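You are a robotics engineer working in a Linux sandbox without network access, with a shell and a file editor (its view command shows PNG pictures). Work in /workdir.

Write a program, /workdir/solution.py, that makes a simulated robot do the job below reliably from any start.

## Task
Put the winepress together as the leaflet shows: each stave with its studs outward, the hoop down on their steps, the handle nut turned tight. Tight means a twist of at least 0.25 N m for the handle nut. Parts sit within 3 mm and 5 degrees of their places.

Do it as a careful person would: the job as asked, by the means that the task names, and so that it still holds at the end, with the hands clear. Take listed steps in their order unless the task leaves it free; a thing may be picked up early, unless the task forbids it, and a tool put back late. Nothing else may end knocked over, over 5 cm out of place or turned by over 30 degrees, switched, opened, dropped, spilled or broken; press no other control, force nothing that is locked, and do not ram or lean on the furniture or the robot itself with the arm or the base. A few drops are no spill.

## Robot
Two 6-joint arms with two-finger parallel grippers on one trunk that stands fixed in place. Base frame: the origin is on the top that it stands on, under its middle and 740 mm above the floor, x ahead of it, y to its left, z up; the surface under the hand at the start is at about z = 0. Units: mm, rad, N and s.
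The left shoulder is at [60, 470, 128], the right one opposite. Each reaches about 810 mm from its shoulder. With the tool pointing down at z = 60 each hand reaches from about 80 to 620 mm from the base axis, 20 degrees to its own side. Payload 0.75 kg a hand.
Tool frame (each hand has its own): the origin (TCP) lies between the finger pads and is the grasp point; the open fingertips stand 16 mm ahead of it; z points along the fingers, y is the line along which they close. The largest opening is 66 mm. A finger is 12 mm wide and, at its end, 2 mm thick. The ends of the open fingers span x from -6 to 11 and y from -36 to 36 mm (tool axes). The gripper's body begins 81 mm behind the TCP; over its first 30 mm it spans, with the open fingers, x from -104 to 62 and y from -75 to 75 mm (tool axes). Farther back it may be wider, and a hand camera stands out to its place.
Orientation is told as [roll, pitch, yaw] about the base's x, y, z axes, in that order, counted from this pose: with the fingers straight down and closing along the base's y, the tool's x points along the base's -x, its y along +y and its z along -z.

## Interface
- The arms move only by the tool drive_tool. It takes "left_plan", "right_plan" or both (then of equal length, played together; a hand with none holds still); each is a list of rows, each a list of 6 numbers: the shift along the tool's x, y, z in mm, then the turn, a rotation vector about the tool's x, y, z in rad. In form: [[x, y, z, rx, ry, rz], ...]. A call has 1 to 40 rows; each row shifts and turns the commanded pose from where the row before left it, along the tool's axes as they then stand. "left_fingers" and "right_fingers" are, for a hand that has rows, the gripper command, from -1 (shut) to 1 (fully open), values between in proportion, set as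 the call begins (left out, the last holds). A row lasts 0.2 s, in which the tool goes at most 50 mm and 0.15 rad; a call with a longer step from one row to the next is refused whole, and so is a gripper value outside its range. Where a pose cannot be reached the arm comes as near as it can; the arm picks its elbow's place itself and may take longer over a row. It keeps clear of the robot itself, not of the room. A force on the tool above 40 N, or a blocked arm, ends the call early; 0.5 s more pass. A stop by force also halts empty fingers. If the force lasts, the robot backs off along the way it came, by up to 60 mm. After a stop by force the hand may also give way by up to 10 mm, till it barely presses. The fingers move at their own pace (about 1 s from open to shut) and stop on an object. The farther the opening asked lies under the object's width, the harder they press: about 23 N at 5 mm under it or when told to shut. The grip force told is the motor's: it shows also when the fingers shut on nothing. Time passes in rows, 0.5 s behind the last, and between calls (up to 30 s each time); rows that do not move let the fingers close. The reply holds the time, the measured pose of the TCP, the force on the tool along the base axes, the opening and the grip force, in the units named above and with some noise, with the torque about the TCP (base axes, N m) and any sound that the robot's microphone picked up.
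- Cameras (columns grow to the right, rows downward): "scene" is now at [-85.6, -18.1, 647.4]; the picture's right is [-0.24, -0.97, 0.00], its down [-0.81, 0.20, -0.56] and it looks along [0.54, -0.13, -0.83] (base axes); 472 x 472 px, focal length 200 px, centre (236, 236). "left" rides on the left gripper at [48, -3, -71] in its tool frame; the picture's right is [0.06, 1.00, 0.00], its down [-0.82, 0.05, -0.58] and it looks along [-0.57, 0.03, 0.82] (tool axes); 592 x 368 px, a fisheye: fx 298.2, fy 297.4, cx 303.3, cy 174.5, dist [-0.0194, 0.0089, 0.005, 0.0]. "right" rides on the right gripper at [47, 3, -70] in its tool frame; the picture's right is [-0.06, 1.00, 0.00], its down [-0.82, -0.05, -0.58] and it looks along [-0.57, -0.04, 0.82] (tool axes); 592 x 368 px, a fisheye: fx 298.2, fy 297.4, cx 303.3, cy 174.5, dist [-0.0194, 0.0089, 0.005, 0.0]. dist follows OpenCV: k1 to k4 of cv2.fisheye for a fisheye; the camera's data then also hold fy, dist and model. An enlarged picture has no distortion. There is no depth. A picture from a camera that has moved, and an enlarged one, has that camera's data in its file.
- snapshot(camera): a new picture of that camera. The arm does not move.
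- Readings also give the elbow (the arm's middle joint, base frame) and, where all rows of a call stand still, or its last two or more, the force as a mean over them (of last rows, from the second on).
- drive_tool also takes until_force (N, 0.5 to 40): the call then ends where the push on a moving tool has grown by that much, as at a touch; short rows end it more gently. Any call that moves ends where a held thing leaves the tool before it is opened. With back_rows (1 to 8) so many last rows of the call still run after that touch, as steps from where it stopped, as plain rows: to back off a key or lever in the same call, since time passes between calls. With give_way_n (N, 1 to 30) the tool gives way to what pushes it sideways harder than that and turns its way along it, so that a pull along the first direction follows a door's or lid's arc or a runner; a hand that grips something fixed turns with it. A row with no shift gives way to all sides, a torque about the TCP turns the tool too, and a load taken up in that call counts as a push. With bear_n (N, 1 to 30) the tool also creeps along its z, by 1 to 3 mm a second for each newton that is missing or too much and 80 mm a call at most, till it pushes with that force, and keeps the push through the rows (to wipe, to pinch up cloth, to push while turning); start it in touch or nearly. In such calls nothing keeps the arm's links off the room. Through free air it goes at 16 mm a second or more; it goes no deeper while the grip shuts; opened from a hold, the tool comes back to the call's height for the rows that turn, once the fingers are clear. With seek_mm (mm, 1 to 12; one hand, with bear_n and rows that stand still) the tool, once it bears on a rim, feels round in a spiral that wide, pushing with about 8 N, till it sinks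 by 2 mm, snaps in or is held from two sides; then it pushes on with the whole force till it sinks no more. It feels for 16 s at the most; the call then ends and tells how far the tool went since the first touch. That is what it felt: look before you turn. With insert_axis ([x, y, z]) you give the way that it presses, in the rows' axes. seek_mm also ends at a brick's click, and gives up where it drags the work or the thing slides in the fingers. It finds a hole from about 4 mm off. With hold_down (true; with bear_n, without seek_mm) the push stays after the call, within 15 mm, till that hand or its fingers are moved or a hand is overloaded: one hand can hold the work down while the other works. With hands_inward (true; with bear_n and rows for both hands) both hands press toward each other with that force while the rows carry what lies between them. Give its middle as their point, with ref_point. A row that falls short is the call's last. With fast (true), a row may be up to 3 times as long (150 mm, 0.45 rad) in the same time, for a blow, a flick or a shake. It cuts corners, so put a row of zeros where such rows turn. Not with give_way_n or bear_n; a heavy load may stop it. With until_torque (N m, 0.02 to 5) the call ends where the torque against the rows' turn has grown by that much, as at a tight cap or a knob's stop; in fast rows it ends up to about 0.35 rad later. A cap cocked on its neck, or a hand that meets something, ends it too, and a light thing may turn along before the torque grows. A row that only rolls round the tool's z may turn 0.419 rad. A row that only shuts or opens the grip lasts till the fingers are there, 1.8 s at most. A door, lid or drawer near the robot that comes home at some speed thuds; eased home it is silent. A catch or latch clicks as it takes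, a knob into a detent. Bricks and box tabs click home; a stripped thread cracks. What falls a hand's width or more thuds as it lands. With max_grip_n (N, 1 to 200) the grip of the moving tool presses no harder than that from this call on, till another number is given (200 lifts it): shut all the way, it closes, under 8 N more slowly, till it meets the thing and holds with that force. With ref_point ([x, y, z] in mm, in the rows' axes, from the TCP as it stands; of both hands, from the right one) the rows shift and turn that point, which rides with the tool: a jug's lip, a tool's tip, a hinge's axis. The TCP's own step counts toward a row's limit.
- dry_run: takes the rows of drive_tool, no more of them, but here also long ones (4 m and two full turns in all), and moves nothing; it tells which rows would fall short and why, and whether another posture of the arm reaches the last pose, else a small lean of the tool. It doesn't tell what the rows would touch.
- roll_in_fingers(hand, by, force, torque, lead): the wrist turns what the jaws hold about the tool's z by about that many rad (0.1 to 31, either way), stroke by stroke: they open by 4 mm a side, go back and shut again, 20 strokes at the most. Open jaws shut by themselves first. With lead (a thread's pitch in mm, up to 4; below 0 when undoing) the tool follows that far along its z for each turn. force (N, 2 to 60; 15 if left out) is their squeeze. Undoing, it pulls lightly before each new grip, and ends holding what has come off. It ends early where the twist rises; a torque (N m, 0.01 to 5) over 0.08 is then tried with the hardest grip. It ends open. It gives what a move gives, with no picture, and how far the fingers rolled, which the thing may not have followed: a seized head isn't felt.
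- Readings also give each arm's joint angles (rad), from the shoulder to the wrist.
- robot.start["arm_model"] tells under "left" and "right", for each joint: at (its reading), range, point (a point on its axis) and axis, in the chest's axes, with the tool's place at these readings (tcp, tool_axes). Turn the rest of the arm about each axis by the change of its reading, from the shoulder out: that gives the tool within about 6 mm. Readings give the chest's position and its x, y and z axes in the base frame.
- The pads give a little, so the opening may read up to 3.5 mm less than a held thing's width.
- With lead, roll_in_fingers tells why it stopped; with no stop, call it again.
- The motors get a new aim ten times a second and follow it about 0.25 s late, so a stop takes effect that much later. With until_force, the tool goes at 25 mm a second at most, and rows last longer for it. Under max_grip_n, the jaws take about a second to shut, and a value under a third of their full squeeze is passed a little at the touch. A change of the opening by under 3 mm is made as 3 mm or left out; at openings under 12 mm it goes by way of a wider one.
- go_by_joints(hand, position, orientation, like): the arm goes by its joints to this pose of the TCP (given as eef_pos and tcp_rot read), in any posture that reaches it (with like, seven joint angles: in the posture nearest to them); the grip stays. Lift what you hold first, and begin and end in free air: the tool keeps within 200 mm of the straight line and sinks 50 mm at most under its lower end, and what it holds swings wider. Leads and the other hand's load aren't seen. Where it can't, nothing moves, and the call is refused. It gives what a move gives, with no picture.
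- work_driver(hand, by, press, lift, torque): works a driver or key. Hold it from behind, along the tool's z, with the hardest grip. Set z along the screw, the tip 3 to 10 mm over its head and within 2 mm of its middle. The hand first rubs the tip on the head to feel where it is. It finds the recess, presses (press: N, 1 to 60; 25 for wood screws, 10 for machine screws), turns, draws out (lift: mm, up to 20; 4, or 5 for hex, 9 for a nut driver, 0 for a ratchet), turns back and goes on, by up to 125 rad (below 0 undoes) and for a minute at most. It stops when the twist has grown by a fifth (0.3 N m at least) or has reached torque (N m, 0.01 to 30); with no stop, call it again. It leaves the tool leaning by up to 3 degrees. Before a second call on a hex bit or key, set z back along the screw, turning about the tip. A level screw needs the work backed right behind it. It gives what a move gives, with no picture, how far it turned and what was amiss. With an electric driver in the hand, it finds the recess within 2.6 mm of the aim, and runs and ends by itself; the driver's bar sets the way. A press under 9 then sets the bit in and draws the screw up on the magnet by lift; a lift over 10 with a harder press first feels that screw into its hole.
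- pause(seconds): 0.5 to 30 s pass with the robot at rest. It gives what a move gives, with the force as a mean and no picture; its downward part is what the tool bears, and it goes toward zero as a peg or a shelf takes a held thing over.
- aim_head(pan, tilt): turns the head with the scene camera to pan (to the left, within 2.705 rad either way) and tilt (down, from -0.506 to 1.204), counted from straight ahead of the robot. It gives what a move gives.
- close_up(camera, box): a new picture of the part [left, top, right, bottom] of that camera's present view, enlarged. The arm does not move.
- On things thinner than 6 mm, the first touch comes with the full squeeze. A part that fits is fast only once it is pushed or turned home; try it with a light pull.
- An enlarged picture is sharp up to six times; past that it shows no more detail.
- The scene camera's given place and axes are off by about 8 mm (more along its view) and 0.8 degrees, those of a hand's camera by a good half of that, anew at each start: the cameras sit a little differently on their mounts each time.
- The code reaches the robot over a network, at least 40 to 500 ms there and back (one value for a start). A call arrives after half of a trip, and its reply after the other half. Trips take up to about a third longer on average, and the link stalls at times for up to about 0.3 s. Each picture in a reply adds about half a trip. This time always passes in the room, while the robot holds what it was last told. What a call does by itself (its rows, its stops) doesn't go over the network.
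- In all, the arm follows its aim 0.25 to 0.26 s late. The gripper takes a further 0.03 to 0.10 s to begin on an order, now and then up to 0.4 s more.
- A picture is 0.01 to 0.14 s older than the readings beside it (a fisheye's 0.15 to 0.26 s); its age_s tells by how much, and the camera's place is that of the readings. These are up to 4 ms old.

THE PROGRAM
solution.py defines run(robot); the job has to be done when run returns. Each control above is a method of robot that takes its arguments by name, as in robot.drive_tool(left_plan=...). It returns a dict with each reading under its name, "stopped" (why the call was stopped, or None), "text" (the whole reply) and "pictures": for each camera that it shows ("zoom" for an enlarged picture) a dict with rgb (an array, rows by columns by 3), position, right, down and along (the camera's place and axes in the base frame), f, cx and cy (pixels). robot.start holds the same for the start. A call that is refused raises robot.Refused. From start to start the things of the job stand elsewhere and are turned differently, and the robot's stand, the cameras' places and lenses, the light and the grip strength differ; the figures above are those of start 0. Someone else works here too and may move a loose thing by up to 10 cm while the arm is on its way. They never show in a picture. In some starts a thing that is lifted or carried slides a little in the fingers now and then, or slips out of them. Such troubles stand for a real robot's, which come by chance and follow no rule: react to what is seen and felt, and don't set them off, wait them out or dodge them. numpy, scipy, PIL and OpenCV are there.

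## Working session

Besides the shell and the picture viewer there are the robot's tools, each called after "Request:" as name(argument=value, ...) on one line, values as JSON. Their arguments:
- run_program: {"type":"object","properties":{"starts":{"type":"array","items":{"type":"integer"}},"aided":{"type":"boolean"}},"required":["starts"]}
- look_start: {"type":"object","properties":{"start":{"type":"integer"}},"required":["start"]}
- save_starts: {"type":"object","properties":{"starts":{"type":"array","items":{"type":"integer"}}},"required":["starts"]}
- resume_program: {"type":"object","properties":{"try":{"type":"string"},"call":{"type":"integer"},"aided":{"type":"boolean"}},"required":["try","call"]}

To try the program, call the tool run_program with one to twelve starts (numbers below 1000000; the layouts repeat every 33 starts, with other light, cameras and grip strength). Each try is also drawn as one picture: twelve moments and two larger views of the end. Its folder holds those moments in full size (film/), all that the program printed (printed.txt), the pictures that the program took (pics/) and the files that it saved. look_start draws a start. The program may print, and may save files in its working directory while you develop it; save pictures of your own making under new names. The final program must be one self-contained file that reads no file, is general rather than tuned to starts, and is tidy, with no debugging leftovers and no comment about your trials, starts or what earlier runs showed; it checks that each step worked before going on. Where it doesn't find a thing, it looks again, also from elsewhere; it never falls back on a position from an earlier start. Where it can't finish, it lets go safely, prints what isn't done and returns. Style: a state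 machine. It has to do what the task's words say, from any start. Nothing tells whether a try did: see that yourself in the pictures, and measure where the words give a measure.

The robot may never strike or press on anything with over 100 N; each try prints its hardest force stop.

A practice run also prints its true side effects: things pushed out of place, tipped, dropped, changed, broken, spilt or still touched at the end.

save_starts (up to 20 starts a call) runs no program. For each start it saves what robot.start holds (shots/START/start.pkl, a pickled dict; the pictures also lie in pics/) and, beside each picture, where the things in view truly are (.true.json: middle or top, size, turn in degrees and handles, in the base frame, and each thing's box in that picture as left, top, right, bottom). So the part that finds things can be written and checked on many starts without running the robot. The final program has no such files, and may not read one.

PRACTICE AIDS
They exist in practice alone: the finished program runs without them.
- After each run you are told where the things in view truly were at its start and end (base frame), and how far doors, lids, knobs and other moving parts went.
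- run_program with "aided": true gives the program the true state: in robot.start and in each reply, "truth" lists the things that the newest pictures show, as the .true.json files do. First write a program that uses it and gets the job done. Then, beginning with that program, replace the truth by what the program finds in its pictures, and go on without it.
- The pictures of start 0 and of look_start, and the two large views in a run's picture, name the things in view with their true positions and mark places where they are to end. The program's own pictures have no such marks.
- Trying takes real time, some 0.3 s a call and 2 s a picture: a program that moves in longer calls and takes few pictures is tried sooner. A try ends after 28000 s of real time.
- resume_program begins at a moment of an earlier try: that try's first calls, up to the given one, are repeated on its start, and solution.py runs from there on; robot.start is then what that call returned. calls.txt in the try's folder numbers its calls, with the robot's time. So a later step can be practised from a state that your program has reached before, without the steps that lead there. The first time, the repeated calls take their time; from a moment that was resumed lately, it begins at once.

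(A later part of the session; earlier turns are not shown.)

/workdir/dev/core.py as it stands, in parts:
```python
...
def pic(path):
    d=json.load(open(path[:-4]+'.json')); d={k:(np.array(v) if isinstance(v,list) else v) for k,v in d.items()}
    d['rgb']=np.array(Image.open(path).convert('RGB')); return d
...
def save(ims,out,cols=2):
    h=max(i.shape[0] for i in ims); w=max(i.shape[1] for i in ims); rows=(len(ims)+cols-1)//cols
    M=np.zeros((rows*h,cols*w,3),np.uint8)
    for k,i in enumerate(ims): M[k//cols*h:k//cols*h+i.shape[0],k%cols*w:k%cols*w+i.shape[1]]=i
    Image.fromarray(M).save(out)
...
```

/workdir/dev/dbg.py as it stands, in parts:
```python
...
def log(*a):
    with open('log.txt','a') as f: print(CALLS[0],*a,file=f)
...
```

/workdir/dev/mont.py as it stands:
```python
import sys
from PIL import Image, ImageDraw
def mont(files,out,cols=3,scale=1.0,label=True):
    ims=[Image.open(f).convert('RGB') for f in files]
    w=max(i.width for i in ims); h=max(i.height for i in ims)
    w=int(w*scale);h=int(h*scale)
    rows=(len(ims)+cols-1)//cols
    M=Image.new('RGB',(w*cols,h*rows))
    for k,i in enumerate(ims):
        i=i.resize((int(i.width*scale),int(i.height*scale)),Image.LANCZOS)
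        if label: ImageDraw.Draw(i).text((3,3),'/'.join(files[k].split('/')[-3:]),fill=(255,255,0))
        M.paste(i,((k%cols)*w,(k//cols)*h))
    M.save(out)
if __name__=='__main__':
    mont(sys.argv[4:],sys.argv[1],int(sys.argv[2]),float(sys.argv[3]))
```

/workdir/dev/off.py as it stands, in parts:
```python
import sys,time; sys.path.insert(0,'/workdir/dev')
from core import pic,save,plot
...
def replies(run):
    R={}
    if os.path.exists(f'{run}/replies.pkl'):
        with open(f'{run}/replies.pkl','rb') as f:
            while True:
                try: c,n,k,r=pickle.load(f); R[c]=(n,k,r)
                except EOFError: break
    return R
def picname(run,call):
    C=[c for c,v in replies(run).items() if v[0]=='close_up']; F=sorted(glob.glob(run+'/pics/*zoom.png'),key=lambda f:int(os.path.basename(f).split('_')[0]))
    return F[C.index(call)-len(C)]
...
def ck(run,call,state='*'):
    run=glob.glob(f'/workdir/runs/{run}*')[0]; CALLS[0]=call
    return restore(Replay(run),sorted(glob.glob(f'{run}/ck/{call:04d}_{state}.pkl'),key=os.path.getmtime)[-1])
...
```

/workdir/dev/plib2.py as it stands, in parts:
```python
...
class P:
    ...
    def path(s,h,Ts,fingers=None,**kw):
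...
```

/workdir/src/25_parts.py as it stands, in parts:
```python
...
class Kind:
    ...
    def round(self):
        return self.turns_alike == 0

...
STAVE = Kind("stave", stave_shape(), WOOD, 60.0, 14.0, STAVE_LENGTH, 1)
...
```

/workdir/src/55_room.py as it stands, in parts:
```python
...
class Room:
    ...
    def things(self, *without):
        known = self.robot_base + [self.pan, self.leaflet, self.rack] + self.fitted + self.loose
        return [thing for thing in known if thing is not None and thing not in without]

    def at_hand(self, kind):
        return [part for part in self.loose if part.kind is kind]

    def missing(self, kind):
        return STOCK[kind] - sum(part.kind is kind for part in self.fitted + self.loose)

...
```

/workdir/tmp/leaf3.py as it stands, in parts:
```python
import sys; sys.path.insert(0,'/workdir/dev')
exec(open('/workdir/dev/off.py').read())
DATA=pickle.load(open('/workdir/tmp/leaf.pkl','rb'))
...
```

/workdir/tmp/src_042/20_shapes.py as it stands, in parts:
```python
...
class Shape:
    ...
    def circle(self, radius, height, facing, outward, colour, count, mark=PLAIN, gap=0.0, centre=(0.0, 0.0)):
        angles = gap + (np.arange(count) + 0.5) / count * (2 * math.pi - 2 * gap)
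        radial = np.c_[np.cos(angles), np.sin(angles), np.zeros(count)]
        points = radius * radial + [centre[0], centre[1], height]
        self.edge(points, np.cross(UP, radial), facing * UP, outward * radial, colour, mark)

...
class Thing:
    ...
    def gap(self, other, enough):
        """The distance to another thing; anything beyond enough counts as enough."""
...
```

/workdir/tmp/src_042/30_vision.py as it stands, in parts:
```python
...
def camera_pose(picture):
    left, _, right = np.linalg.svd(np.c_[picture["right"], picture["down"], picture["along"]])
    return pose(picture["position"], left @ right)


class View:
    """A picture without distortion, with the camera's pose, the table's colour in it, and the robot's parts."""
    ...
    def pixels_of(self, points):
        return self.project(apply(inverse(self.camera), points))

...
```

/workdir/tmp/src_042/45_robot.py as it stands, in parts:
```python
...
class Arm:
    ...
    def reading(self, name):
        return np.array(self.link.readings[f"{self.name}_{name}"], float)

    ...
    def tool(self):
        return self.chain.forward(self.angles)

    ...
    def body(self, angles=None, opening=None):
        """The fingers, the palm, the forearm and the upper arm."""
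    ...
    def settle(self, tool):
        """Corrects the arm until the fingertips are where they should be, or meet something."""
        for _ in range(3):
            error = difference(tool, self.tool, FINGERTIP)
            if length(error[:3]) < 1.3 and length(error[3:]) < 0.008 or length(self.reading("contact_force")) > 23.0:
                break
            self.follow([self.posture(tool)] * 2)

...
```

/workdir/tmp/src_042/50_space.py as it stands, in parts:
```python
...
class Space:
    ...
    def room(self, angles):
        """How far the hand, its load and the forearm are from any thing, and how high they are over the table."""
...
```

View /workdir/tmp/m.png

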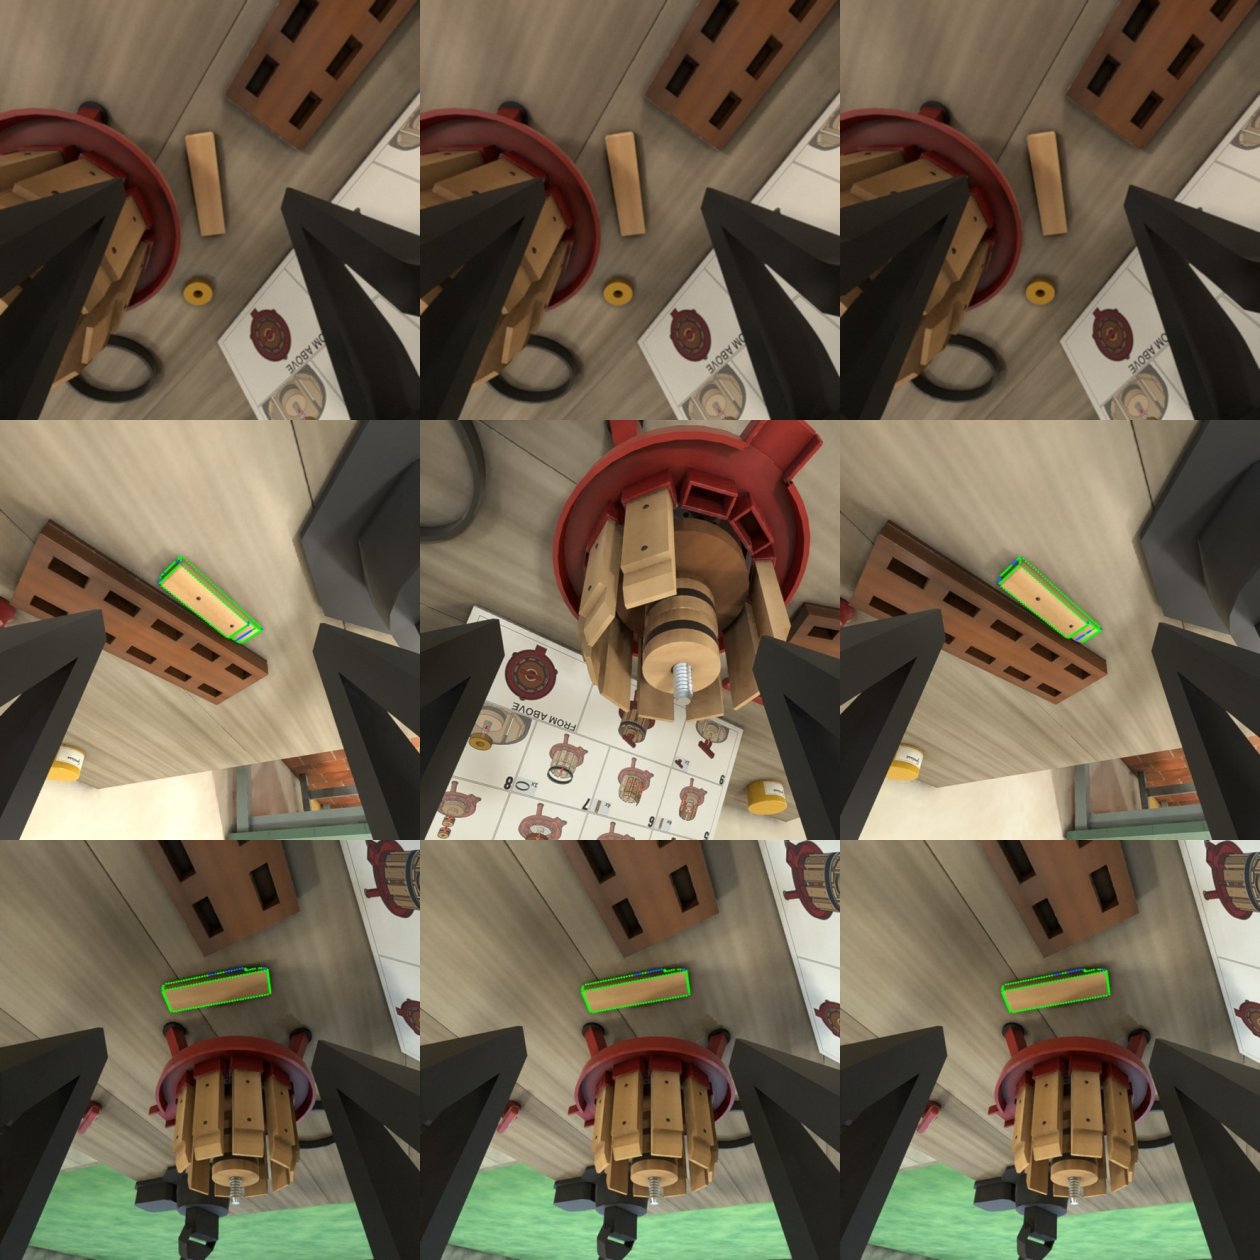

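```bash
cd /workdir; cat > tmp/q.py <<'EOF'
import sys; sys.path.insert(0,'/workdir/dev')
exec(open('/workdir/dev/off.py').read())
ims=[]
for s,c,c2 in ((90,715,717),(91,739,741)):
    name=f'045_start{s}'; run='/workdir/runs/'+name
    job=ck(name,c2,'RECOVER'); room=job.room; arm=job.errand.arm
    print(s,'tool',arm.tool[:3,3],arm.tool[:3,2],'force',arm.reading('contact_force'),'missing',room.missing(STAVE),'opening',arm.opening)
    for t in room.things():
        g=[round(p.gap(t,60.0)) for p in arm.body()]
        if min(g)<40: print('  ',t.kind and t.kind.name,t.middle,g)
    print('  low',[round(p.bottom) for p in arm.body()])
    R=replies(run); C=[k for k,v in R.items() if v[0]=='close_up' and v[1]['camera']=='scene' and k>c2][2]
    C0=[k for k,v in R.items() if v[0]=='close_up' and v[1]['camera']=='scene' and k<c and np.linalg.norm(np.array(v[1]['box'])-R[C][1]['box'])<40][-1]
    for k in (C0,C):
        p=pic(picname(run,k)); v=View(p,camera_pose(p)@room.head.error); im=p['rgb'].copy()
        if k==C0:
            for part in arm.body()[:2]:
                for u in v.pixels_of(part.points): cv2.circle(im,(int(u[0]),int(u[1])),1,(0,0,255),-1)
            for part in room.at_hand(STAVE):
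                for u in v.pixels_of(part.points): cv2.circle(im,(int(u[0]),int(u[1])),0,(0,255,0),-1)
        ims.append(im)
save(ims,'/workdir/tmp/m.png',2)
EOF
python tmp/q.py
```

```text
90 tool [359.7 315.   92.5] [-0.1  0.3 -0.9] force [-2.2  0.3  0.7] missing 2 opening 41.7
   None [  5.8 470.   82.5] [60, 60, 60, -19]
  low [76, 135, 234, 87]
91 tool [415.9 320.6  94.4] [-0.2 -0.5 -0.9] force [-2.5  0.  -0.1] missing 0 opening 41.9
   None [  5.9 470.1  82.5] [60, 60, 60, -19]
   handle nut [450.4 364.3  18.9] [39, 60, 60, 60]
  low [77, 120, 220, 85]
```

View /workdir/tmp/m.png

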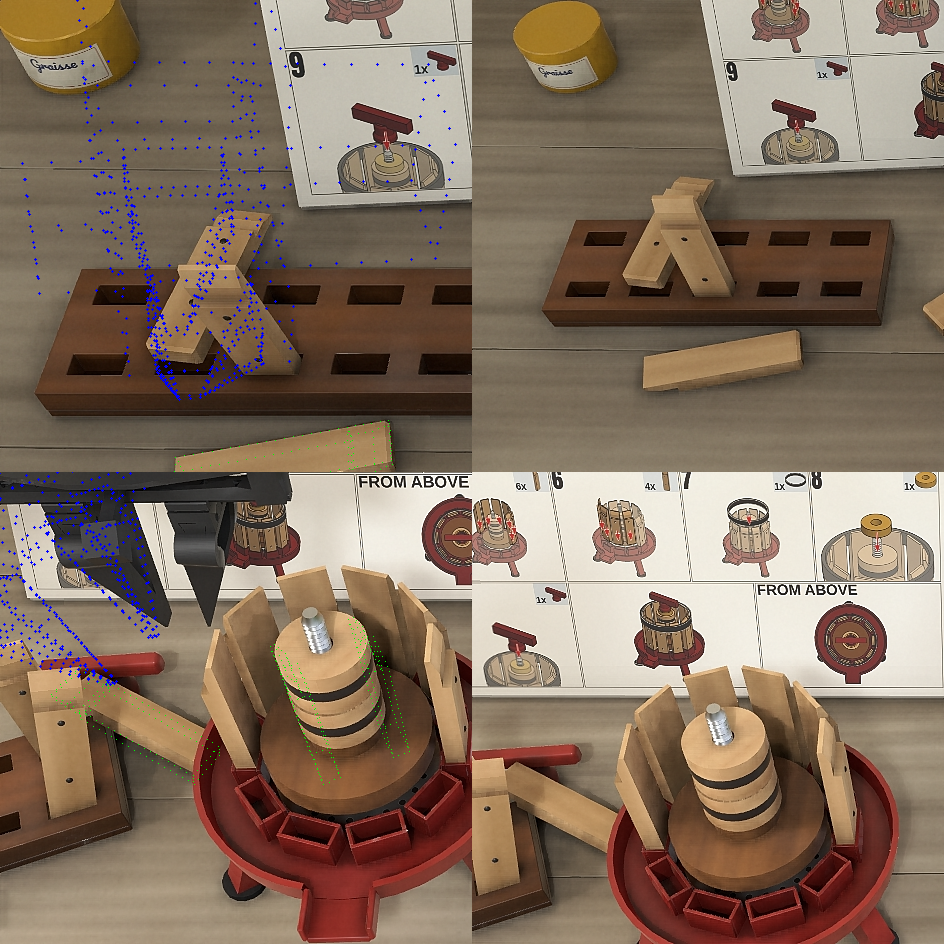

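```bash
cd /workdir; grep -E ' rack | facing ' runs/045_start91/log.txt | sed -E 's/ +/ /g' | awk '$1>560 && $1<760' | cut -c1-100; python dev/mont.py tmp/m.png 3 0.7 runs/045_start72/n0323_seen.jpg runs/045_start72/n0345_seen.jpg runs/045_start72/n0480_seen.jpg runs/045_start72/n0501_seen.jpg runs/045_start90/n0369_seen.jpg runs/045_start90/n0415_seen.jpg
```

```text
565 facing [4.4 4. ]
573 facing [37.6 31.6]
573 rack 0.57/17 [477.7 229.2 0.2] 0.37615544402160545
602 facing [45. 28.9]
614 facing [19.8 22.4]
614 rack 0.34/12 [487.4 231.5 0.1] 0.22443860735039484
615 facing [46.8 42.9]
615 rack 0.51/537 [325.1 466.7 0.4] 0.46758749156786816
616 facing [39.9 46. ]
616 rack 0.61/21 [477.2 220.7 0.2] 0.4598607281605093
645 facing [51.4 43.5]
714 facing [75.5 45.8]
750 facing [46.4 12.7]
750 rack 0.67/19 [478.9 211.5 -0. ] 0.4637821576380111
```

View /workdir/tmp/m.png

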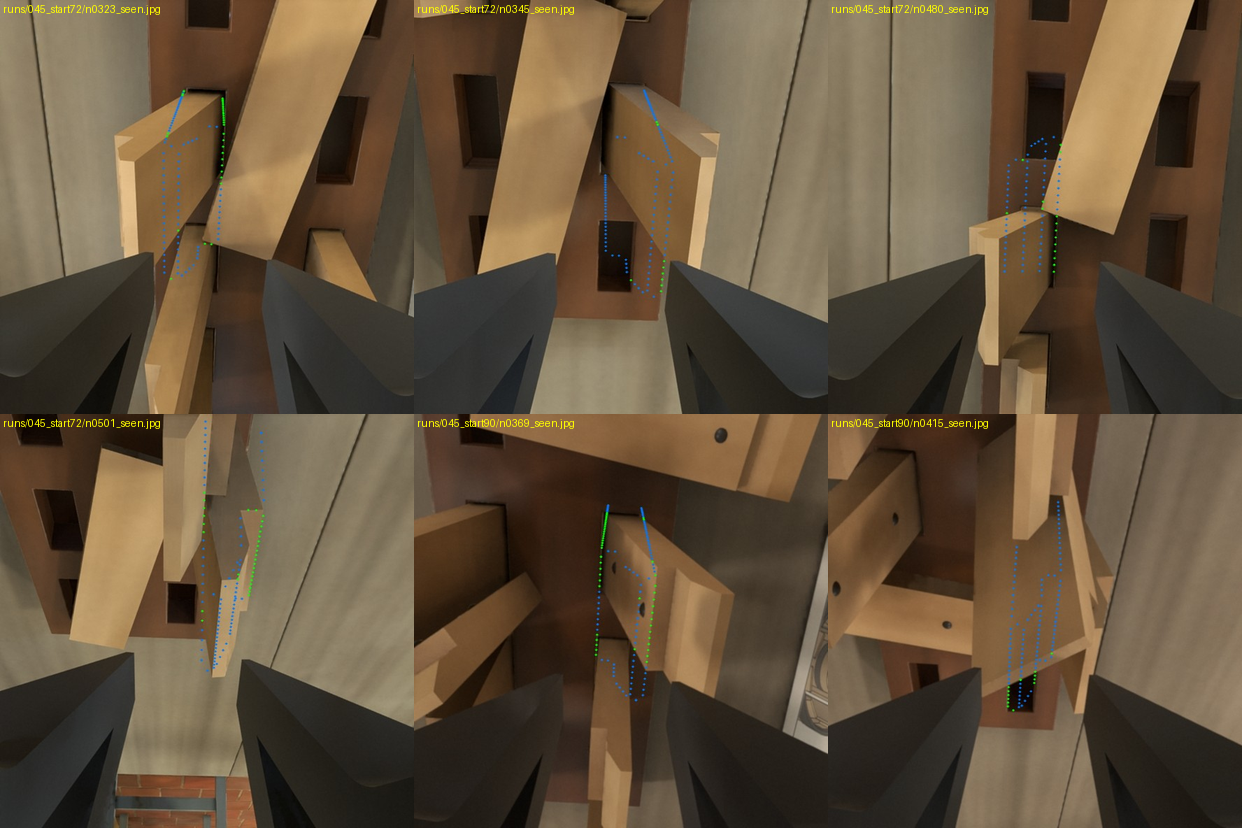

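```bash
cd /workdir; grep -H ' rack ' runs/03[89]*/log.txt runs/04[1345]*/log.txt | python -c "
import sys,re
R=[]
for l in sys.stdin:
    m=re.match(r'runs/(\S+)/log.txt:(\d+)\s+rack (\S+)/(\d+) \[(.*)\] (\S+)\s*$',l)
    s,n,mer=float(m[3]),int(m[4]),float(m[6])
    R.append((round(mer,2),s,n,round((mer-.3)*n),m[1],m[2],' '.join(m[5].split())))
R.sort()
for r in R[:45]: print(*r)
print(len(R))"
```

```text
0.07 0.16 2 0 045_start91 1093 490.4 221.7 -0.
0.08 0.22 1 0 045_start88 814 462.2 -84.7 0.
0.11 0.43 19 -4 045_start91 1051 484.3 201.9 -0.1
0.18 0.37 170 -20 045_start72 333 409.8 -113.1 -1.4
0.2 0.45 3 0 045_start91 938 492.3 211.3 0.
0.22 0.34 12 -1 045_start91 614 487.4 231.5 0.1
0.26 0.52 9 0 045_start88 755 471.8 -86.7 -0.
0.27 0.65 9 0 045_start91 980 492.4 214.9 0.
0.29 0.68 14 0 045_start91 797 486.7 212.4 0.
0.32 0.59 26 1 045_start88 674 466.4 -84.5 -0.2
0.36 0.42 178 11 045_start91 1053 372.3 330.2 5.
0.37 0.61 26 2 045_start88 464 472.8 -37.1 -0.1
0.38 0.57 17 1 045_start91 573 477.7 229.2 0.2
0.38 0.69 28 2 045_start88 624 469.3 -52.3 -0.
0.39 0.42 416 38 045_start91 940 396.4 282.3 0.1
0.4 0.68 1783 170 041_start135 78 354.3 349.7 1.4
0.4 0.69 1783 172 041_start135 179 354.3 349.7 1.4
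0.4 0.69 1783 178 041_start135 14 358. 344.7 0.9
0.41 0.43 322 35 045_start91 1052 323.1 460.2 1.
0.41 0.5 312 35 039_start88 619 384.5 225.5 -0.3
0.42 0.45 108 13 045_start91 1120 384. 305.8 3.1
0.42 0.46 714 82 045_start91 536 320.6 459.7 7.
0.42 0.47 719 86 045_start91 535 324.2 466.5 0.4
0.42 0.52 703 82 039_start88 484 383.2 225. 0.9
0.43 0.45 548 71 045_start91 939 323.4 459.6 0.8
0.43 0.53 689 87 045_start88 463 382.3 225. 2.3
0.44 0.5 409 55 045_start88 757 367.7 33.2 1.5
0.44 0.51 1065 154 039_start90 462 426.5 306.1 -0.5
0.45 0.51 1087 166 039_start90 463 425.9 305.7 0.2
0.45 0.52 699 104 045_start88 462 382.5 225.1 2.1
0.46 0.55 704 111 039_start88 485 382.8 224.8 1.2
0.46 0.61 21 3 045_start91 616 477.2 220.7 0.2
0.46 0.67 19 3 045_start91 750 478.9 211.5 -0.
0.46 0.73 9 1 045_start88 786 465.6 -84.9 0.
0.47 0.51 537 90 045_start91 615 325.1 466.7 0.4
0.47 0.53 1382 229 045_start72 332 394. 181.3 2.5
0.47 0.53 1382 233 045_start72 331 394.2 181.3 2.2
0.47 0.54 777 130 039_start90 542 426.5 306.1 -0.5
0.47 0.66 23 4 045_start91 839 494.3 224.6 -0.2
0.48 0.49 219 39 045_start91 1119 323.9 460.8 -0.1
0.49 0.5 219 41 045_start91 1118 323.9 460.8 -0.2
0.49 0.52 549 102 045_start88 756 383.7 225.3 0.2
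0.49 0.56 936 179 039_start90 488 426.4 306.1 -0.5
0.49 0.56 1699 316 045_start72 215 395.2 181.6 1.3
0.5 0.52 212 43 039_start91 628 323.5 467.2 -0.2
233
```

```bash
cd /workdir; ls; ls src dev; wc -l src/*; cat dev/final.sh; cat dev/build.sh
```

```text
dev
old
pics
runs
shots
solution.py
src
start0
tmp
dev:
a9.py
a9b.py
a9c.py
a9d.py
a9e.py
a9f.py
build.sh
c1.py
c2.py
c2b.py
c3.py
c4.py
c5.py
c6.py
c7.py
calib.py
col.py
core.py
dbg.py
e1.py
e2.py
e3.py
e4.py
ed.py
ends.py
final.sh
hov.py
lg.sh
lint.py
mock.py
mont.py
off.py
p1.py
p2.py
p3.py
p4.py
p5.py
p6.py
plib.py
plib2.py
rep.py
res.sh
s1.py
s2.py
s3.py
s4.py
s5.py
s6.py
s7.py
shapes_g.py
stats.py
sum.py
t_find.py
t_plan.py
t_r2.py
t_r3.py
t_r4.py
t_rack.py
t_reach.py

src:
00_head.py
10_geometry.py
20_shapes.py
25_parts.py
30_vision.py
35_finder.py
40_kinematics.py
45_robot.py
50_space.py
55_room.py
58_calibration.py
60_holds.py
65_errand.py
70_nut.py
80_job.py
    15 src/00_head.py
   107 src/10_geometry.py
   228 src/20_shapes.py
   163 src/25_parts.py
   215 src/30_vision.py
   216 src/35_finder.py
    52 src/40_kinematics.py
   270 src/45_robot.py
   126 src/50_space.py
   196 src/55_room.py
    98 src/58_calibration.py
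   187 src/60_holds.py
   226 src/65_errand.py
   111 src/70_nut.py
   281 src/80_job.py
  2491 total
#!/bin/bash
cd /workdir; cat src/*.py | grep -vE '^\s*note\(' > solution.py; python -c "import ast;ast.parse(open('/workdir/solution.py').read())" && wc -l solution.py; grep -c 'note(' solution.py
#!/bin/bash
# usage: build.sh [upto] [extra files...]
cd /workdir; upto=${1:-99}; shift
: > solution.py
for f in src/*.py; do b=$(basename $f); [[ "${b:0:2}" > "$upto" ]] || cat $f >> solution.py; done
for f in "$@"; do cat $f >> solution.py; done
python -c "import ast;ast.parse(open('/workdir/solution.py').read())" && wc -l solution.py
```

```bash
cd /workdir; cat src/55_room*
```

```text
# ---------------------------------------------------------------- the room as the robot knows it

HEAD_TILT = 0.95
SEEN = 0.62
SCENE_ERROR = (8.0, 8.0, 8.0, 0.014, 0.014, 0.014)
STOCK = {HOOP: 1, PLATE: 1, DISC: 1, SPACER: 2, WASHER: 1, NUT: 1, STAVE: 10}


class Room:
    """The robot, the pan with what is fitted to it, and what else stands on the table."""

    def __init__(self, robot):
        self.link = Link(robot)
        self.head, self.arms = Head(self.link), [Arm(self.link, "left"), Arm(self.link, "right")]
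        self.robot_base = [Thing(CAMERA_POLE, np.eye(4))] + [arm.base for arm in self.arms]
        self.pan, self.leaflet, self.rack = None, None, None
        self.fitted, self.loose, self.racked = [], [], []

    def things(self, *without):
        known = self.robot_base + [self.pan, self.leaflet, self.rack] + self.fitted + self.loose
        return [thing for thing in known if thing is not None and thing not in without]

    def at_hand(self, kind):
        return [part for part in self.loose if part.kind is kind]

    def missing(self, kind):
        return STOCK[kind] - sum(part.kind is kind for part in self.fitted + self.loose)

    def forget(self, part):
        self.loose = [other for other in self.loose if other is not part]
        self.racked = [other for other in self.racked if other is not part]

    def group_of(self, part):
        """A part, and all that would move with it."""
        return [part] + [thing for thing in [self.rack] + self.racked if part in self.racked and thing is not part]

    def park(self, arm):
        if np.abs(arm.angles - arm.home).max() > 0.12:
            self.space(arm, arm.opening).go(arm.home)

    def other(self, arm):
        return self.arms[1 - self.arms.index(arm)]

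    def space(self, arm, opening, load=None, without=(), margin=MARGIN):
        other = self.other(arm)
        return Space(arm, self.things(*without) + other.body(other.home), opening, load, margin)

    def scene_view(self, points, border):
        return self.head.look(points, border, [part for arm in self.arms for part in arm.body()])

    def fit_twice_seen(self, arm, part, likely, possible, starts):
        """Fits a resting part as a hand's camera and the scene camera show it."""
        views = [arm.look(part.points, 15.0), self.scene_view(part.points, 20.0)]
        sights = sights_of(views, [part], self.things(part), part.pose[:3, 3])
        return surest_fit(sights, likely + DRIFT, possible + DRIFT, starts)

    def overview(self):
        views = [self.scene_view([[240.0, y, 0.0]], 400.0) for y in (300.0, -300.0)]
        self.head.camera.table = table_colour(views, self.things())
        for view in views:
            view.table = self.head.camera.table
        return views

    def find_pan(self):
        views = self.overview()
        for place in spot(views, PAN, self.robot_base):
            fit = fit_pan([self.scene_view([place + 90 * UP], 140.0)], place)
            if fit.support > 0.6:
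                self.pan = Thing(PAN.shape, levelled(fit.pose), PAN)
                return self.align_head()
        raise Setback("the pan is not to be seen")

    def align_head(self):
        """Corrects the scene camera's pose by the pan's."""
        view = self.scene_view([self.pan.middle], 140.0)
        rough = best_fit([view], [[self.pan.at(shifted(self.pan.pose, [x, y, 0]))] for x in (-8, 8) for y in (-8, 8)],
                         (15.0, 15.0, 15.0, 0.02, 0.02, 0.03), 12.0, self.fitted)
        eye = view.camera[:3, 3]
        start = difference(rough.pose, self.pan.pose, apply(inverse(self.pan.pose), eye))
        fit = fit_things([view], [self.pan], SCENE_ERROR, 3.0, self.fitted, eye, start)
        if fit.support > 0.5:
            self.head.error = self.head.error @ inverse(view.camera) @ self.pan.pose @ inverse(fit.pose) @ view.camera

    def survey(self):
        """Looks for the leaflet, the rack and the known loose parts with the scene camera."""
        views = self.overview()
        self.find_rack(views)
        for part in [part for part in self.loose if part not in self.racked]:
            self.confirm(part)
        board = self.scene_view([[560.0, self.pan.pose[1, 3], 100.0]], 300.0)
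        leaflet = find_leaflet(views + [board], self.things(self.leaflet))
        self.leaflet = self.leaflet if leaflet is None else Thing(LEAFLET.shape, leaflet, LEAFLET)

    def rack_searches(self, views):
        """Lists of guesses at the rack with its staves: where it was, and then wherever its colours show."""
        if self.rack:
            group = [self.rack] + self.racked
            yield [moved(group, self.rack.pose @ pose([x, y, 0])) for x in (0, -10, 10) for y in (0, -10, 10)]
        else:
            group = [Thing(RACK.shape, np.eye(4), RACK)] + [Thing(STAVE.shape, slot, STAVE) for slot in SLOTS]
        for frames in rack_guesses(views, group):
            yield [moved(group, frame) for frame in frames]

    def find_rack(self, views):
        staves = self.racked if self.rack else self.at_hand(STAVE)
        others = self.things(self.rack, *staves)
        for guesses in self.rack_searches(views):
            view = self.scene_view([guesses[0][0].pose[:3, 3] + 55 * UP], 190.0)
            rough = best_fit([view], guesses, LEVEL, 14.0, others)
            fit, group = fit_facing([view], moved(guesses[0], rough.pose), LEVEL, others)
            note("rack", fit, fit.pose[:3, 3], fit.merit)
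            if fit.support > 0.55:
                self.loose = [part for part in self.loose if part not in staves]
                self.rack, *self.racked = moved(group, levelled(fit.pose))
                self.loose += self.racked
                return

    def confirm(self, part):
        """Forgets a part unless it is still to be seen where it was, or is hidden there."""
        fit = fit_things([self.scene_view(part.points, 30.0)], [part], RESTING, 6.0, self.things(part))
        if fit.support > SEEN:
            part.pose = fit.pose
        elif fit.samples > 25:
            self.forget(part)

    def find_on_table(self, kind, views, look):
        """Takes a close look wherever the views show a kind's colour, until none of that kind is missing."""
        if self.missing(kind):
            for frames in resting_guesses(views, kind, self.things(), self.missing(kind) + 4):
                self.find_at(kind, frames, RESTING, look)

    def find_at(self, kind, frames, spread, look):
        if self.missing(kind):
            view = look([apply(frame, kind.shape.middle) for frame in frames], kind.shape.radius + 25.0)
            self.admit(kind, self.fit_among([view], kind, frames, spread))

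    def fit_among(self, views, kind, frames, spread, reach=10.0):
        return best_fit(views, [[Thing(kind.shape, frame, kind)] for frame in frames], spread, reach, self.things())

    def admit(self, kind, fit):
        """Counts a part as found if its fit is good and there is room for it."""
        frame = kind.half_turned(fit.pose, 0) if kind.reversible and fit.pose[2, 2] < 0 else fit.pose
        part = Thing(kind.shape, frame, kind)
        note("find", fit, part.middle, kind.name, round(fit.merit, 2), round(tilt_of(frame) / DEGREE))
        shown = fit.support > SEEN and fit.merit > 0.42 and fit.evidence > 15
        if shown and self.is_vacant(part.middle) and all(part.gap(other, 0.0) > -6.0 for other in self.fitted):
            self.loose.append(part)

    def is_vacant(self, point):
        """Whether a further part can have its middle at a point."""
        in_rack = self.rack and RACK.shape.distance(apply(inverse(self.rack.pose), [point]))[0] < 0
        return not in_rack and all(length((point - part.middle)[:2]) > 10 for part in self.loose)

    def find_tumbled(self, kind, views, point, likely):
        """Looks in views from several sides for parts of a kind that rest anyhow, first in some likely poses."""
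        for frames in itertools.chain(likely, tumbled_guesses(views, kind, point, self.things())):
            if self.missing(kind):
                fit, evidence = self.fit_among(views, kind, frames, ANYHOW), -math.inf
                while fit.merit > 0.25 and fit.evidence > evidence + 5:
                    fits = [self.fit_among(views, kind, alike, ANYHOW, 4.0) for alike in look_alikes(kind, fit.pose)]
                    fit, evidence = max(fits, key=lambda other: other.evidence), fit.evidence
                self.admit(kind, fit)

    def empty_slots(self):
        slots = [self.rack.pose @ slot for slot in SLOTS] if self.rack else []
        return [slot for slot in slots if self.is_vacant(apply(slot, STAVE.shape.middle))]

    def tour(self, arm, point):
        """Takes a hand's camera over a point and then to vantages that lie far apart, and waits at each."""
        space, visited = self.space(arm, WIDEST, margin=25.0), []
        left = [(unit(apply(arm.chain.forward(angles), arm.mount[:3, 3]) - point), angles)
                for angles in vantages(space, point)]
        left = [(way, angles) for way, angles in left if way[2] > 0.6]
        for _ in range(min(len(left), 6)):
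            apart = [min((length(way - other) for other in visited), default=min(way[2], 0.95)) for way, _ in left]
            way, goal = left.pop(int(np.argmax(apart)))
            corners = space.route(arm.angles, goal)
            if corners and arm.is_allowed(corners):
                self.park(self.other(arm))
                arm.travel(corners)
                visited.append(way)
                yield arm

    def search(self, kind, point, likely=()):
        """Looks round a point with the hands' cameras, from three sides, for the missing parts of a kind."""
        arms, views = sorted(self.arms, key=lambda arm: length(arm.chain.shoulder - point)), []
        for arm in itertools.islice(itertools.chain(*(self.tour(arm, point) for arm in arms)), 3):
            if arm.opening < WIDEST - 3:
                arm.set_fingers(WIDEST)
            views.append(arm.look([point], 150.0))
        if views:
            slots = [[slot] for slot in self.empty_slots() if kind is STAVE and length(slot[:2, 3] - point[:2]) < 40]
            self.find_tumbled(kind, views, point, [*likely, *slots])
            self.find_on_table(kind, views, lambda *_: views[0])
```

```bash
cd /workdir; cat src/65_errand*
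```

```text
# ---------------------------------------------------------------- moving a part

AT_REST = (10.0, 10.0, 3.0, 0.005, 0.005, 0.12)
TILTED = (6.0, 6.0, 3.0, 0.04, 0.04, 0.08)
NEARLY_THERE = (1.5, 1.5, 1.5, 0.004, 0.004, 0.006)
HELD_FAST = (1.0, 1.0, 1.0, 0.03, 0.008, 0.03)
IN_HAND = (7.0, 1.0, 10.0, 0.08, 0.15, 0.04)
SLIDES = [(0, 0, -down) for down in (0, 4, 8, 12, 16, 20)] + [(x, y, 0) for x, y in ((5, 0), (-5, 0), (0, 5), (0, -5))]
IN_PLACE = (1.0, 1.0, 1.0, 0.01, 0.01, 0.02)
LET_GO = (3.0, 3.0, 5.0, 0.05, 0.05, 0.05)
MISSES = [(0, 0, z) for z in (5, 10, 15)] + [(x, y) for x in (-2, 2) for y in (-2, 2)]
PROBES = [np.zeros(3)] * 2 + [(0.8 + 0.25 * k) * heading(2.4 * k) for k in range(8)]
PUSH, THREADING_PUSH = 1.5, 4.0


def check_rest(room, arm, part):
    """Finds how a part that was just let go has come to rest."""
    fit = room.fit_twice_seen(arm, part, IN_PLACE, LET_GO, MISSES)
    note("check", fit, fit.x[:6], fit.x[6:])
    if fit.support < 0.5:
        raise Setback(f"the {part.kind.name} is not where it was left")
    part.pose = fit.pose


class Errand:
    """One part's way, in one hand, from where it rests to another place.

    The load is the part in the tool's frame while it is held, and the goal is where the arm finds that it has to go.
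    """

    def __init__(self, room, part, take, leave):
        self.room, self.part, self.take, self.leave = room, part, take, leave
        self.arm, self.hold, self.name = take.arm, take.hold, part.kind.name
        self.load, self.goal = None, leave.frame

    @property
    def held(self):
        return self.load.at(self.arm.tool @ self.load.pose)

    def tool_for(self, frame):
        return frame @ inverse(self.load.pose)

    def height_over(self, frame):
        return self.held.pose[2, 3] - frame[2, 3]

    def is_feasible(self):
        """Whether there is a clear way for the part, and the robot will let the hand take it."""
        arm, take, leave = self.arm, self.take, self.leave
        space = self.room.space(arm, self.hold.width, self.part.at(self.hold.pose), [self.part])
        if space.route(take.posture(take.place.stroke), leave.posture(leave.place.stroke)) is None:
            return False
        self.room.park(self.room.other(arm))
        nearer = shifted(self.hold.tool_for(take.frame), 5.0 * unit(arm.base.middle - self.part.middle))
        corners = self.room.space(arm, self.hold.opening).route(arm.angles, arm.posture(backed_off(nearer)))
        return corners is not None and arm.is_allowed(corners + [arm.posture(nearer), take.posture(take.place.stroke)])

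    def approach(self):
        """Brings the open fingers over the part, finds it anew, and tells whether the hold still suits it."""
        arm, part = self.arm, self.part
        part.pose = self.take.frame
        arm.set_fingers(self.hold.opening)
        self.room.space(arm, self.hold.opening).go(arm.posture(backed_off(self.hold.tool_for(part.pose))))
        for _ in range(3):
            expected = part.pose
            self.sight_part()
            if turn_of(part.pose, expected) > 0.6:
                return False
            arm.glide(backed_off(self.hold.tool_for(part.pose)))
            if length(part.pose[:3, 3] - expected[:3, 3]) < 10:
                return True
        raise Setback(f"the {self.name} does not stay put")

    def sight_part(self):
        part, group = self.part, self.room.group_of(self.part)
        others, view = self.room.things(*group), self.arm.look(part.points, 40.0)
        guesses = [moved(group, shifted(part.pose, [x, y, 0])) for x in (0, -9, 9) for y in (0, -9, 9)]
        spread = AT_REST if tilt_of(part.pose) < 0.04 else TILTED
        found = moved(group, best_fit([view], guesses, spread, 10.0, others).pose)
        if self.hold in HOLDS[STAVE]:
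            _, found = fit_facing([view], found, spread, others)
        fit = fit_things([view], found[:1], NEARLY_THERE, 3.0, others + found[1:])
        note("seen", fit, difference(fit.pose, part.pose, part.shape.middle), round(fit.merit, 2))
        if fit.support < 0.5:
            raise Setback(f"the {self.name} is not where it was")
        for thing, place in zip(group[1:], found[1:]):
            thing.pose = levelled(place.pose, thing.pose[2, 3])
        part.pose = fit.pose

    def grasp(self):
        arm, tool = self.arm, self.hold.tool_for(self.part.pose)
        arm.glide(backed_off(tool, 7.0))
        arm.settle(tool)
        width = arm.set_fingers(0.0)
        note("grasp", None, difference(arm.tool, tool, FINGERTIP), width)
        if not -4.5 < width - self.hold.width < 2.0:
            raise Setback(f"the fingers did not close on the {self.name}")
        self.load = self.part.at(inverse(arm.tool) @ self.part.pose)
        self.load.pose[1, 3] = self.hold.pose[1, 3]
        self.room.forget(self.part)
        arm.glide(raised(arm.tool, self.take.place.stroke), 10.0)

    def holds_on(self):
        return self.load is not None and self.arm.opening > max(self.hold.width - 4.5, 1.5)

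    def examine(self, drift=None):
        """Finds how the part sits in the fingers.

        Over the press the scene camera looks as well. The drift is a first guess, with its spread, at how far the
        arm's idea of places lies off that camera's. The two pictures refine it, and the goal is shifted by it.
        """
        if not self.holds_on():
            raise Setback(f"the {self.name} has slipped out of the fingers")
        room, guess = self.room, self.load.pose
        near, tool = self.arm.look(self.held.points, 15.0), self.arm.tool
        sights = [Sight(near, self.part.shape, lambda x: tool @ nudged(guess, x, FINGERTIP),
                        room.things() + near.robot_parts)]
        shift, spread = drift or (np.zeros(3), np.full(3, 0.01))
        if drift:
            far = room.scene_view(self.held.points, 20.0)
            sights.append(Sight(far, self.part.shape, lambda x: shifted(sights[0].placing(x), -shift - x[6:]),
                                room.things() + far.robot_parts))
        starts = [np.r_[(slide @ tool[:3, :3]) * [1, 0, 1], 0, turn] for slide in SLIDES for turn in (0, -0.1, 0.1)]
        fit = surest_fit(sights, np.r_[HELD_FAST, spread], np.r_[IN_HAND, spread], starts)
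        note("held", fit, fit.x[:6], fit.x[6:], [len(sight.hits) for sight in sights])
        if fit.support < 0.45:
            raise Setback(f"the {self.name} is not to be seen in the hand")
        self.load.pose, self.goal = inverse(tool) @ fit.pose, shifted(self.leave.frame, shift + fit.x[6:])

    def carry(self):
        self.examine()
        above = self.tool_for(raised(self.leave.frame, self.leave.place.stroke))
        self.room.space(self.arm, self.hold.width, self.load).go(self.arm.posture(above))

    def sight_drift(self):
        """How far from its known place the hand's camera finds the part's seat, and how sure that is."""
        point = self.leave.frame[:3, 3]
        if self.part.kind is STAVE:
            view = self.arm.look([point], 60.0)
            fit = fit_things([view], [self.room.pan], NEARLY_THERE, 3.0, self.room.fitted + [self.held], point)
            note("goal", fit, fit.x)
            if fit.support > 0.6:
                return fit.x[:3], np.sqrt(np.diag(fit.covariance)[:3]) + 0.2
        return np.zeros(3), DRIFT

    def push_down(self, frame, start, end, pace):
        tools = [self.tool_for(raised(frame, height)) for height in (start, end)]
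        note("hover", None, difference(inverse(frame) @ self.held.pose, np.eye(4)))
        self.arm.follow(self.arm.line(*tools, pace), touching=True)
        note("push", None, difference(inverse(frame) @ self.held.pose, np.eye(4)), round(end, 1), self.arm.reading("contact_force"))
        return self.height_over(frame)

    def lower(self):
        """Takes the part straight down to its place. Where it stands on an edge instead, it tries a little aside."""
        depth, end = self.leave.place.depth, self.leave.slide - (0.0 if self.leave.slide else PUSH)
        entry = max(depth - 8.0, end)
        low_enough = self.leave.slide + (np.clip(0.3 * depth, 3.0, 6.0) if depth else 12.0)
        for aside in PROBES:
            self.examine(self.sight_drift() if depth else None)
            frame = shifted(self.goal, aside)
            self.arm.glide(self.tool_for(raised(frame, depth + 11.0)), 8.0)
            self.arm.glide(self.tool_for(raised(frame, depth + 5.0)), 3.0)
            height = self.push_down(frame, depth + 4.0, entry, 2.0)
            if height < depth - 3.0 and entry > end:
                height = self.push_down(frame, entry, end, 8.0)
            if height < low_enough and self.holds_on():
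                self.goal = frame
                return
            self.arm.glide(self.tool_for(raised(frame, depth + 14.0)), 8.0, touching=True)
        raise Setback(f"the {self.name} does not go in")

    def thread(self):
        """Turns the nut on to its thread under a light push, and tries it with a light pull."""
        arm, turn = self.arm, self.leave.place.turn
        frames = [raised(screwed(self.goal, part * turn), -THREADING_PUSH) for part in eased(turn / 0.1)]
        arm.follow([arm.posture(self.tool_for(frame)) for frame in frames], touching=True)
        tool = arm.tool
        arm.glide(raised(tool, 7.0), 3.0, touching=True)
        note("pull", None, difference(arm.tool, tool, FINGERTIP), self.height_over(self.goal), arm.reading("contact_force"))
        if arm.tool[2, 3] - tool[2, 3] > 3.0:
            raise Setback("the handle nut has not taken the thread")
        arm.glide(tool, 3.0, touching=True)

    def release(self):
        self.part.pose = screwed(self.leave.frame, self.leave.place.turn)
        self.room.loose.append(self.part)
        self.let_go()

    def let_go(self):
        """Opens the fingers and draws them back."""
        arm, self.load = self.arm, None
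        arm.relax()
        arm.set_fingers(max(self.hold.opening, arm.opening))
        arm.glide(backed_off(arm.tool), touching=True)

    def draw_out(self):
        """Lifts the part straight up, clear of any socket or spindle."""
        rise = self.leave.place.stroke - self.height_over(self.leave.frame)
        self.arm.glide(raised(self.arm.tool, float(np.clip(rise, 10.0, self.leave.place.stroke))), 8.0, touching=True)

    def turn_aside(self):
        """Makes for a free spot on the table instead."""
        mover, ways = Mover(self.room, self.part), [(self.arm, self.hold)]
        stops = [stop for rest in mover.rests([self.arm]) for stop in mover.stops(rest, ways).values()]
        self.leave = min(stops, key=lambda stop: stop.cost, default=self.leave)


def nudge_hoop(room, hoop, seat):
    """Pushes the hoop, which has some play on the staves, to the middle of its seat with the shut fingers."""
    outward = bearing_of(hoop.pose[:3, 3] - seat[:3, 3])
    mover = Mover(room, hoop)
    place = Place([standing(seat[:3, 3], outward + turn) for turn in (-0.2, 0.0, 0.2)])
    for stop in sorted(mover.stops(place, mover.ways(HOOP_NUDGES)).values(), key=lambda stop: stop.cost)[:1]:
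        arm, tool = stop.arm, stop.hold.tool_for(stop.frame)
        beside = shifted(tool, 8.0 * stop.frame[:3, 0])
        room.park(room.other(arm))
        arm.set_fingers(0.0)
        room.space(arm, 0.0).go(arm.posture(backed_off(beside, 30.0)))
        arm.glide(beside, 8.0)
        arm.glide(shifted(tool, 4.0 * stop.frame[:3, 0]), 2.0)
        arm.glide(tool, 1.0, touching=True)
        note("nudge", None, difference(arm.tool, tool, FINGERTIP), round(outward, 2), stop.cost)
        arm.glide(beside, 4.0, touching=True)
        arm.glide(backed_off(beside, 30.0), touching=True)
        check_rest(room, arm, hoop)
```

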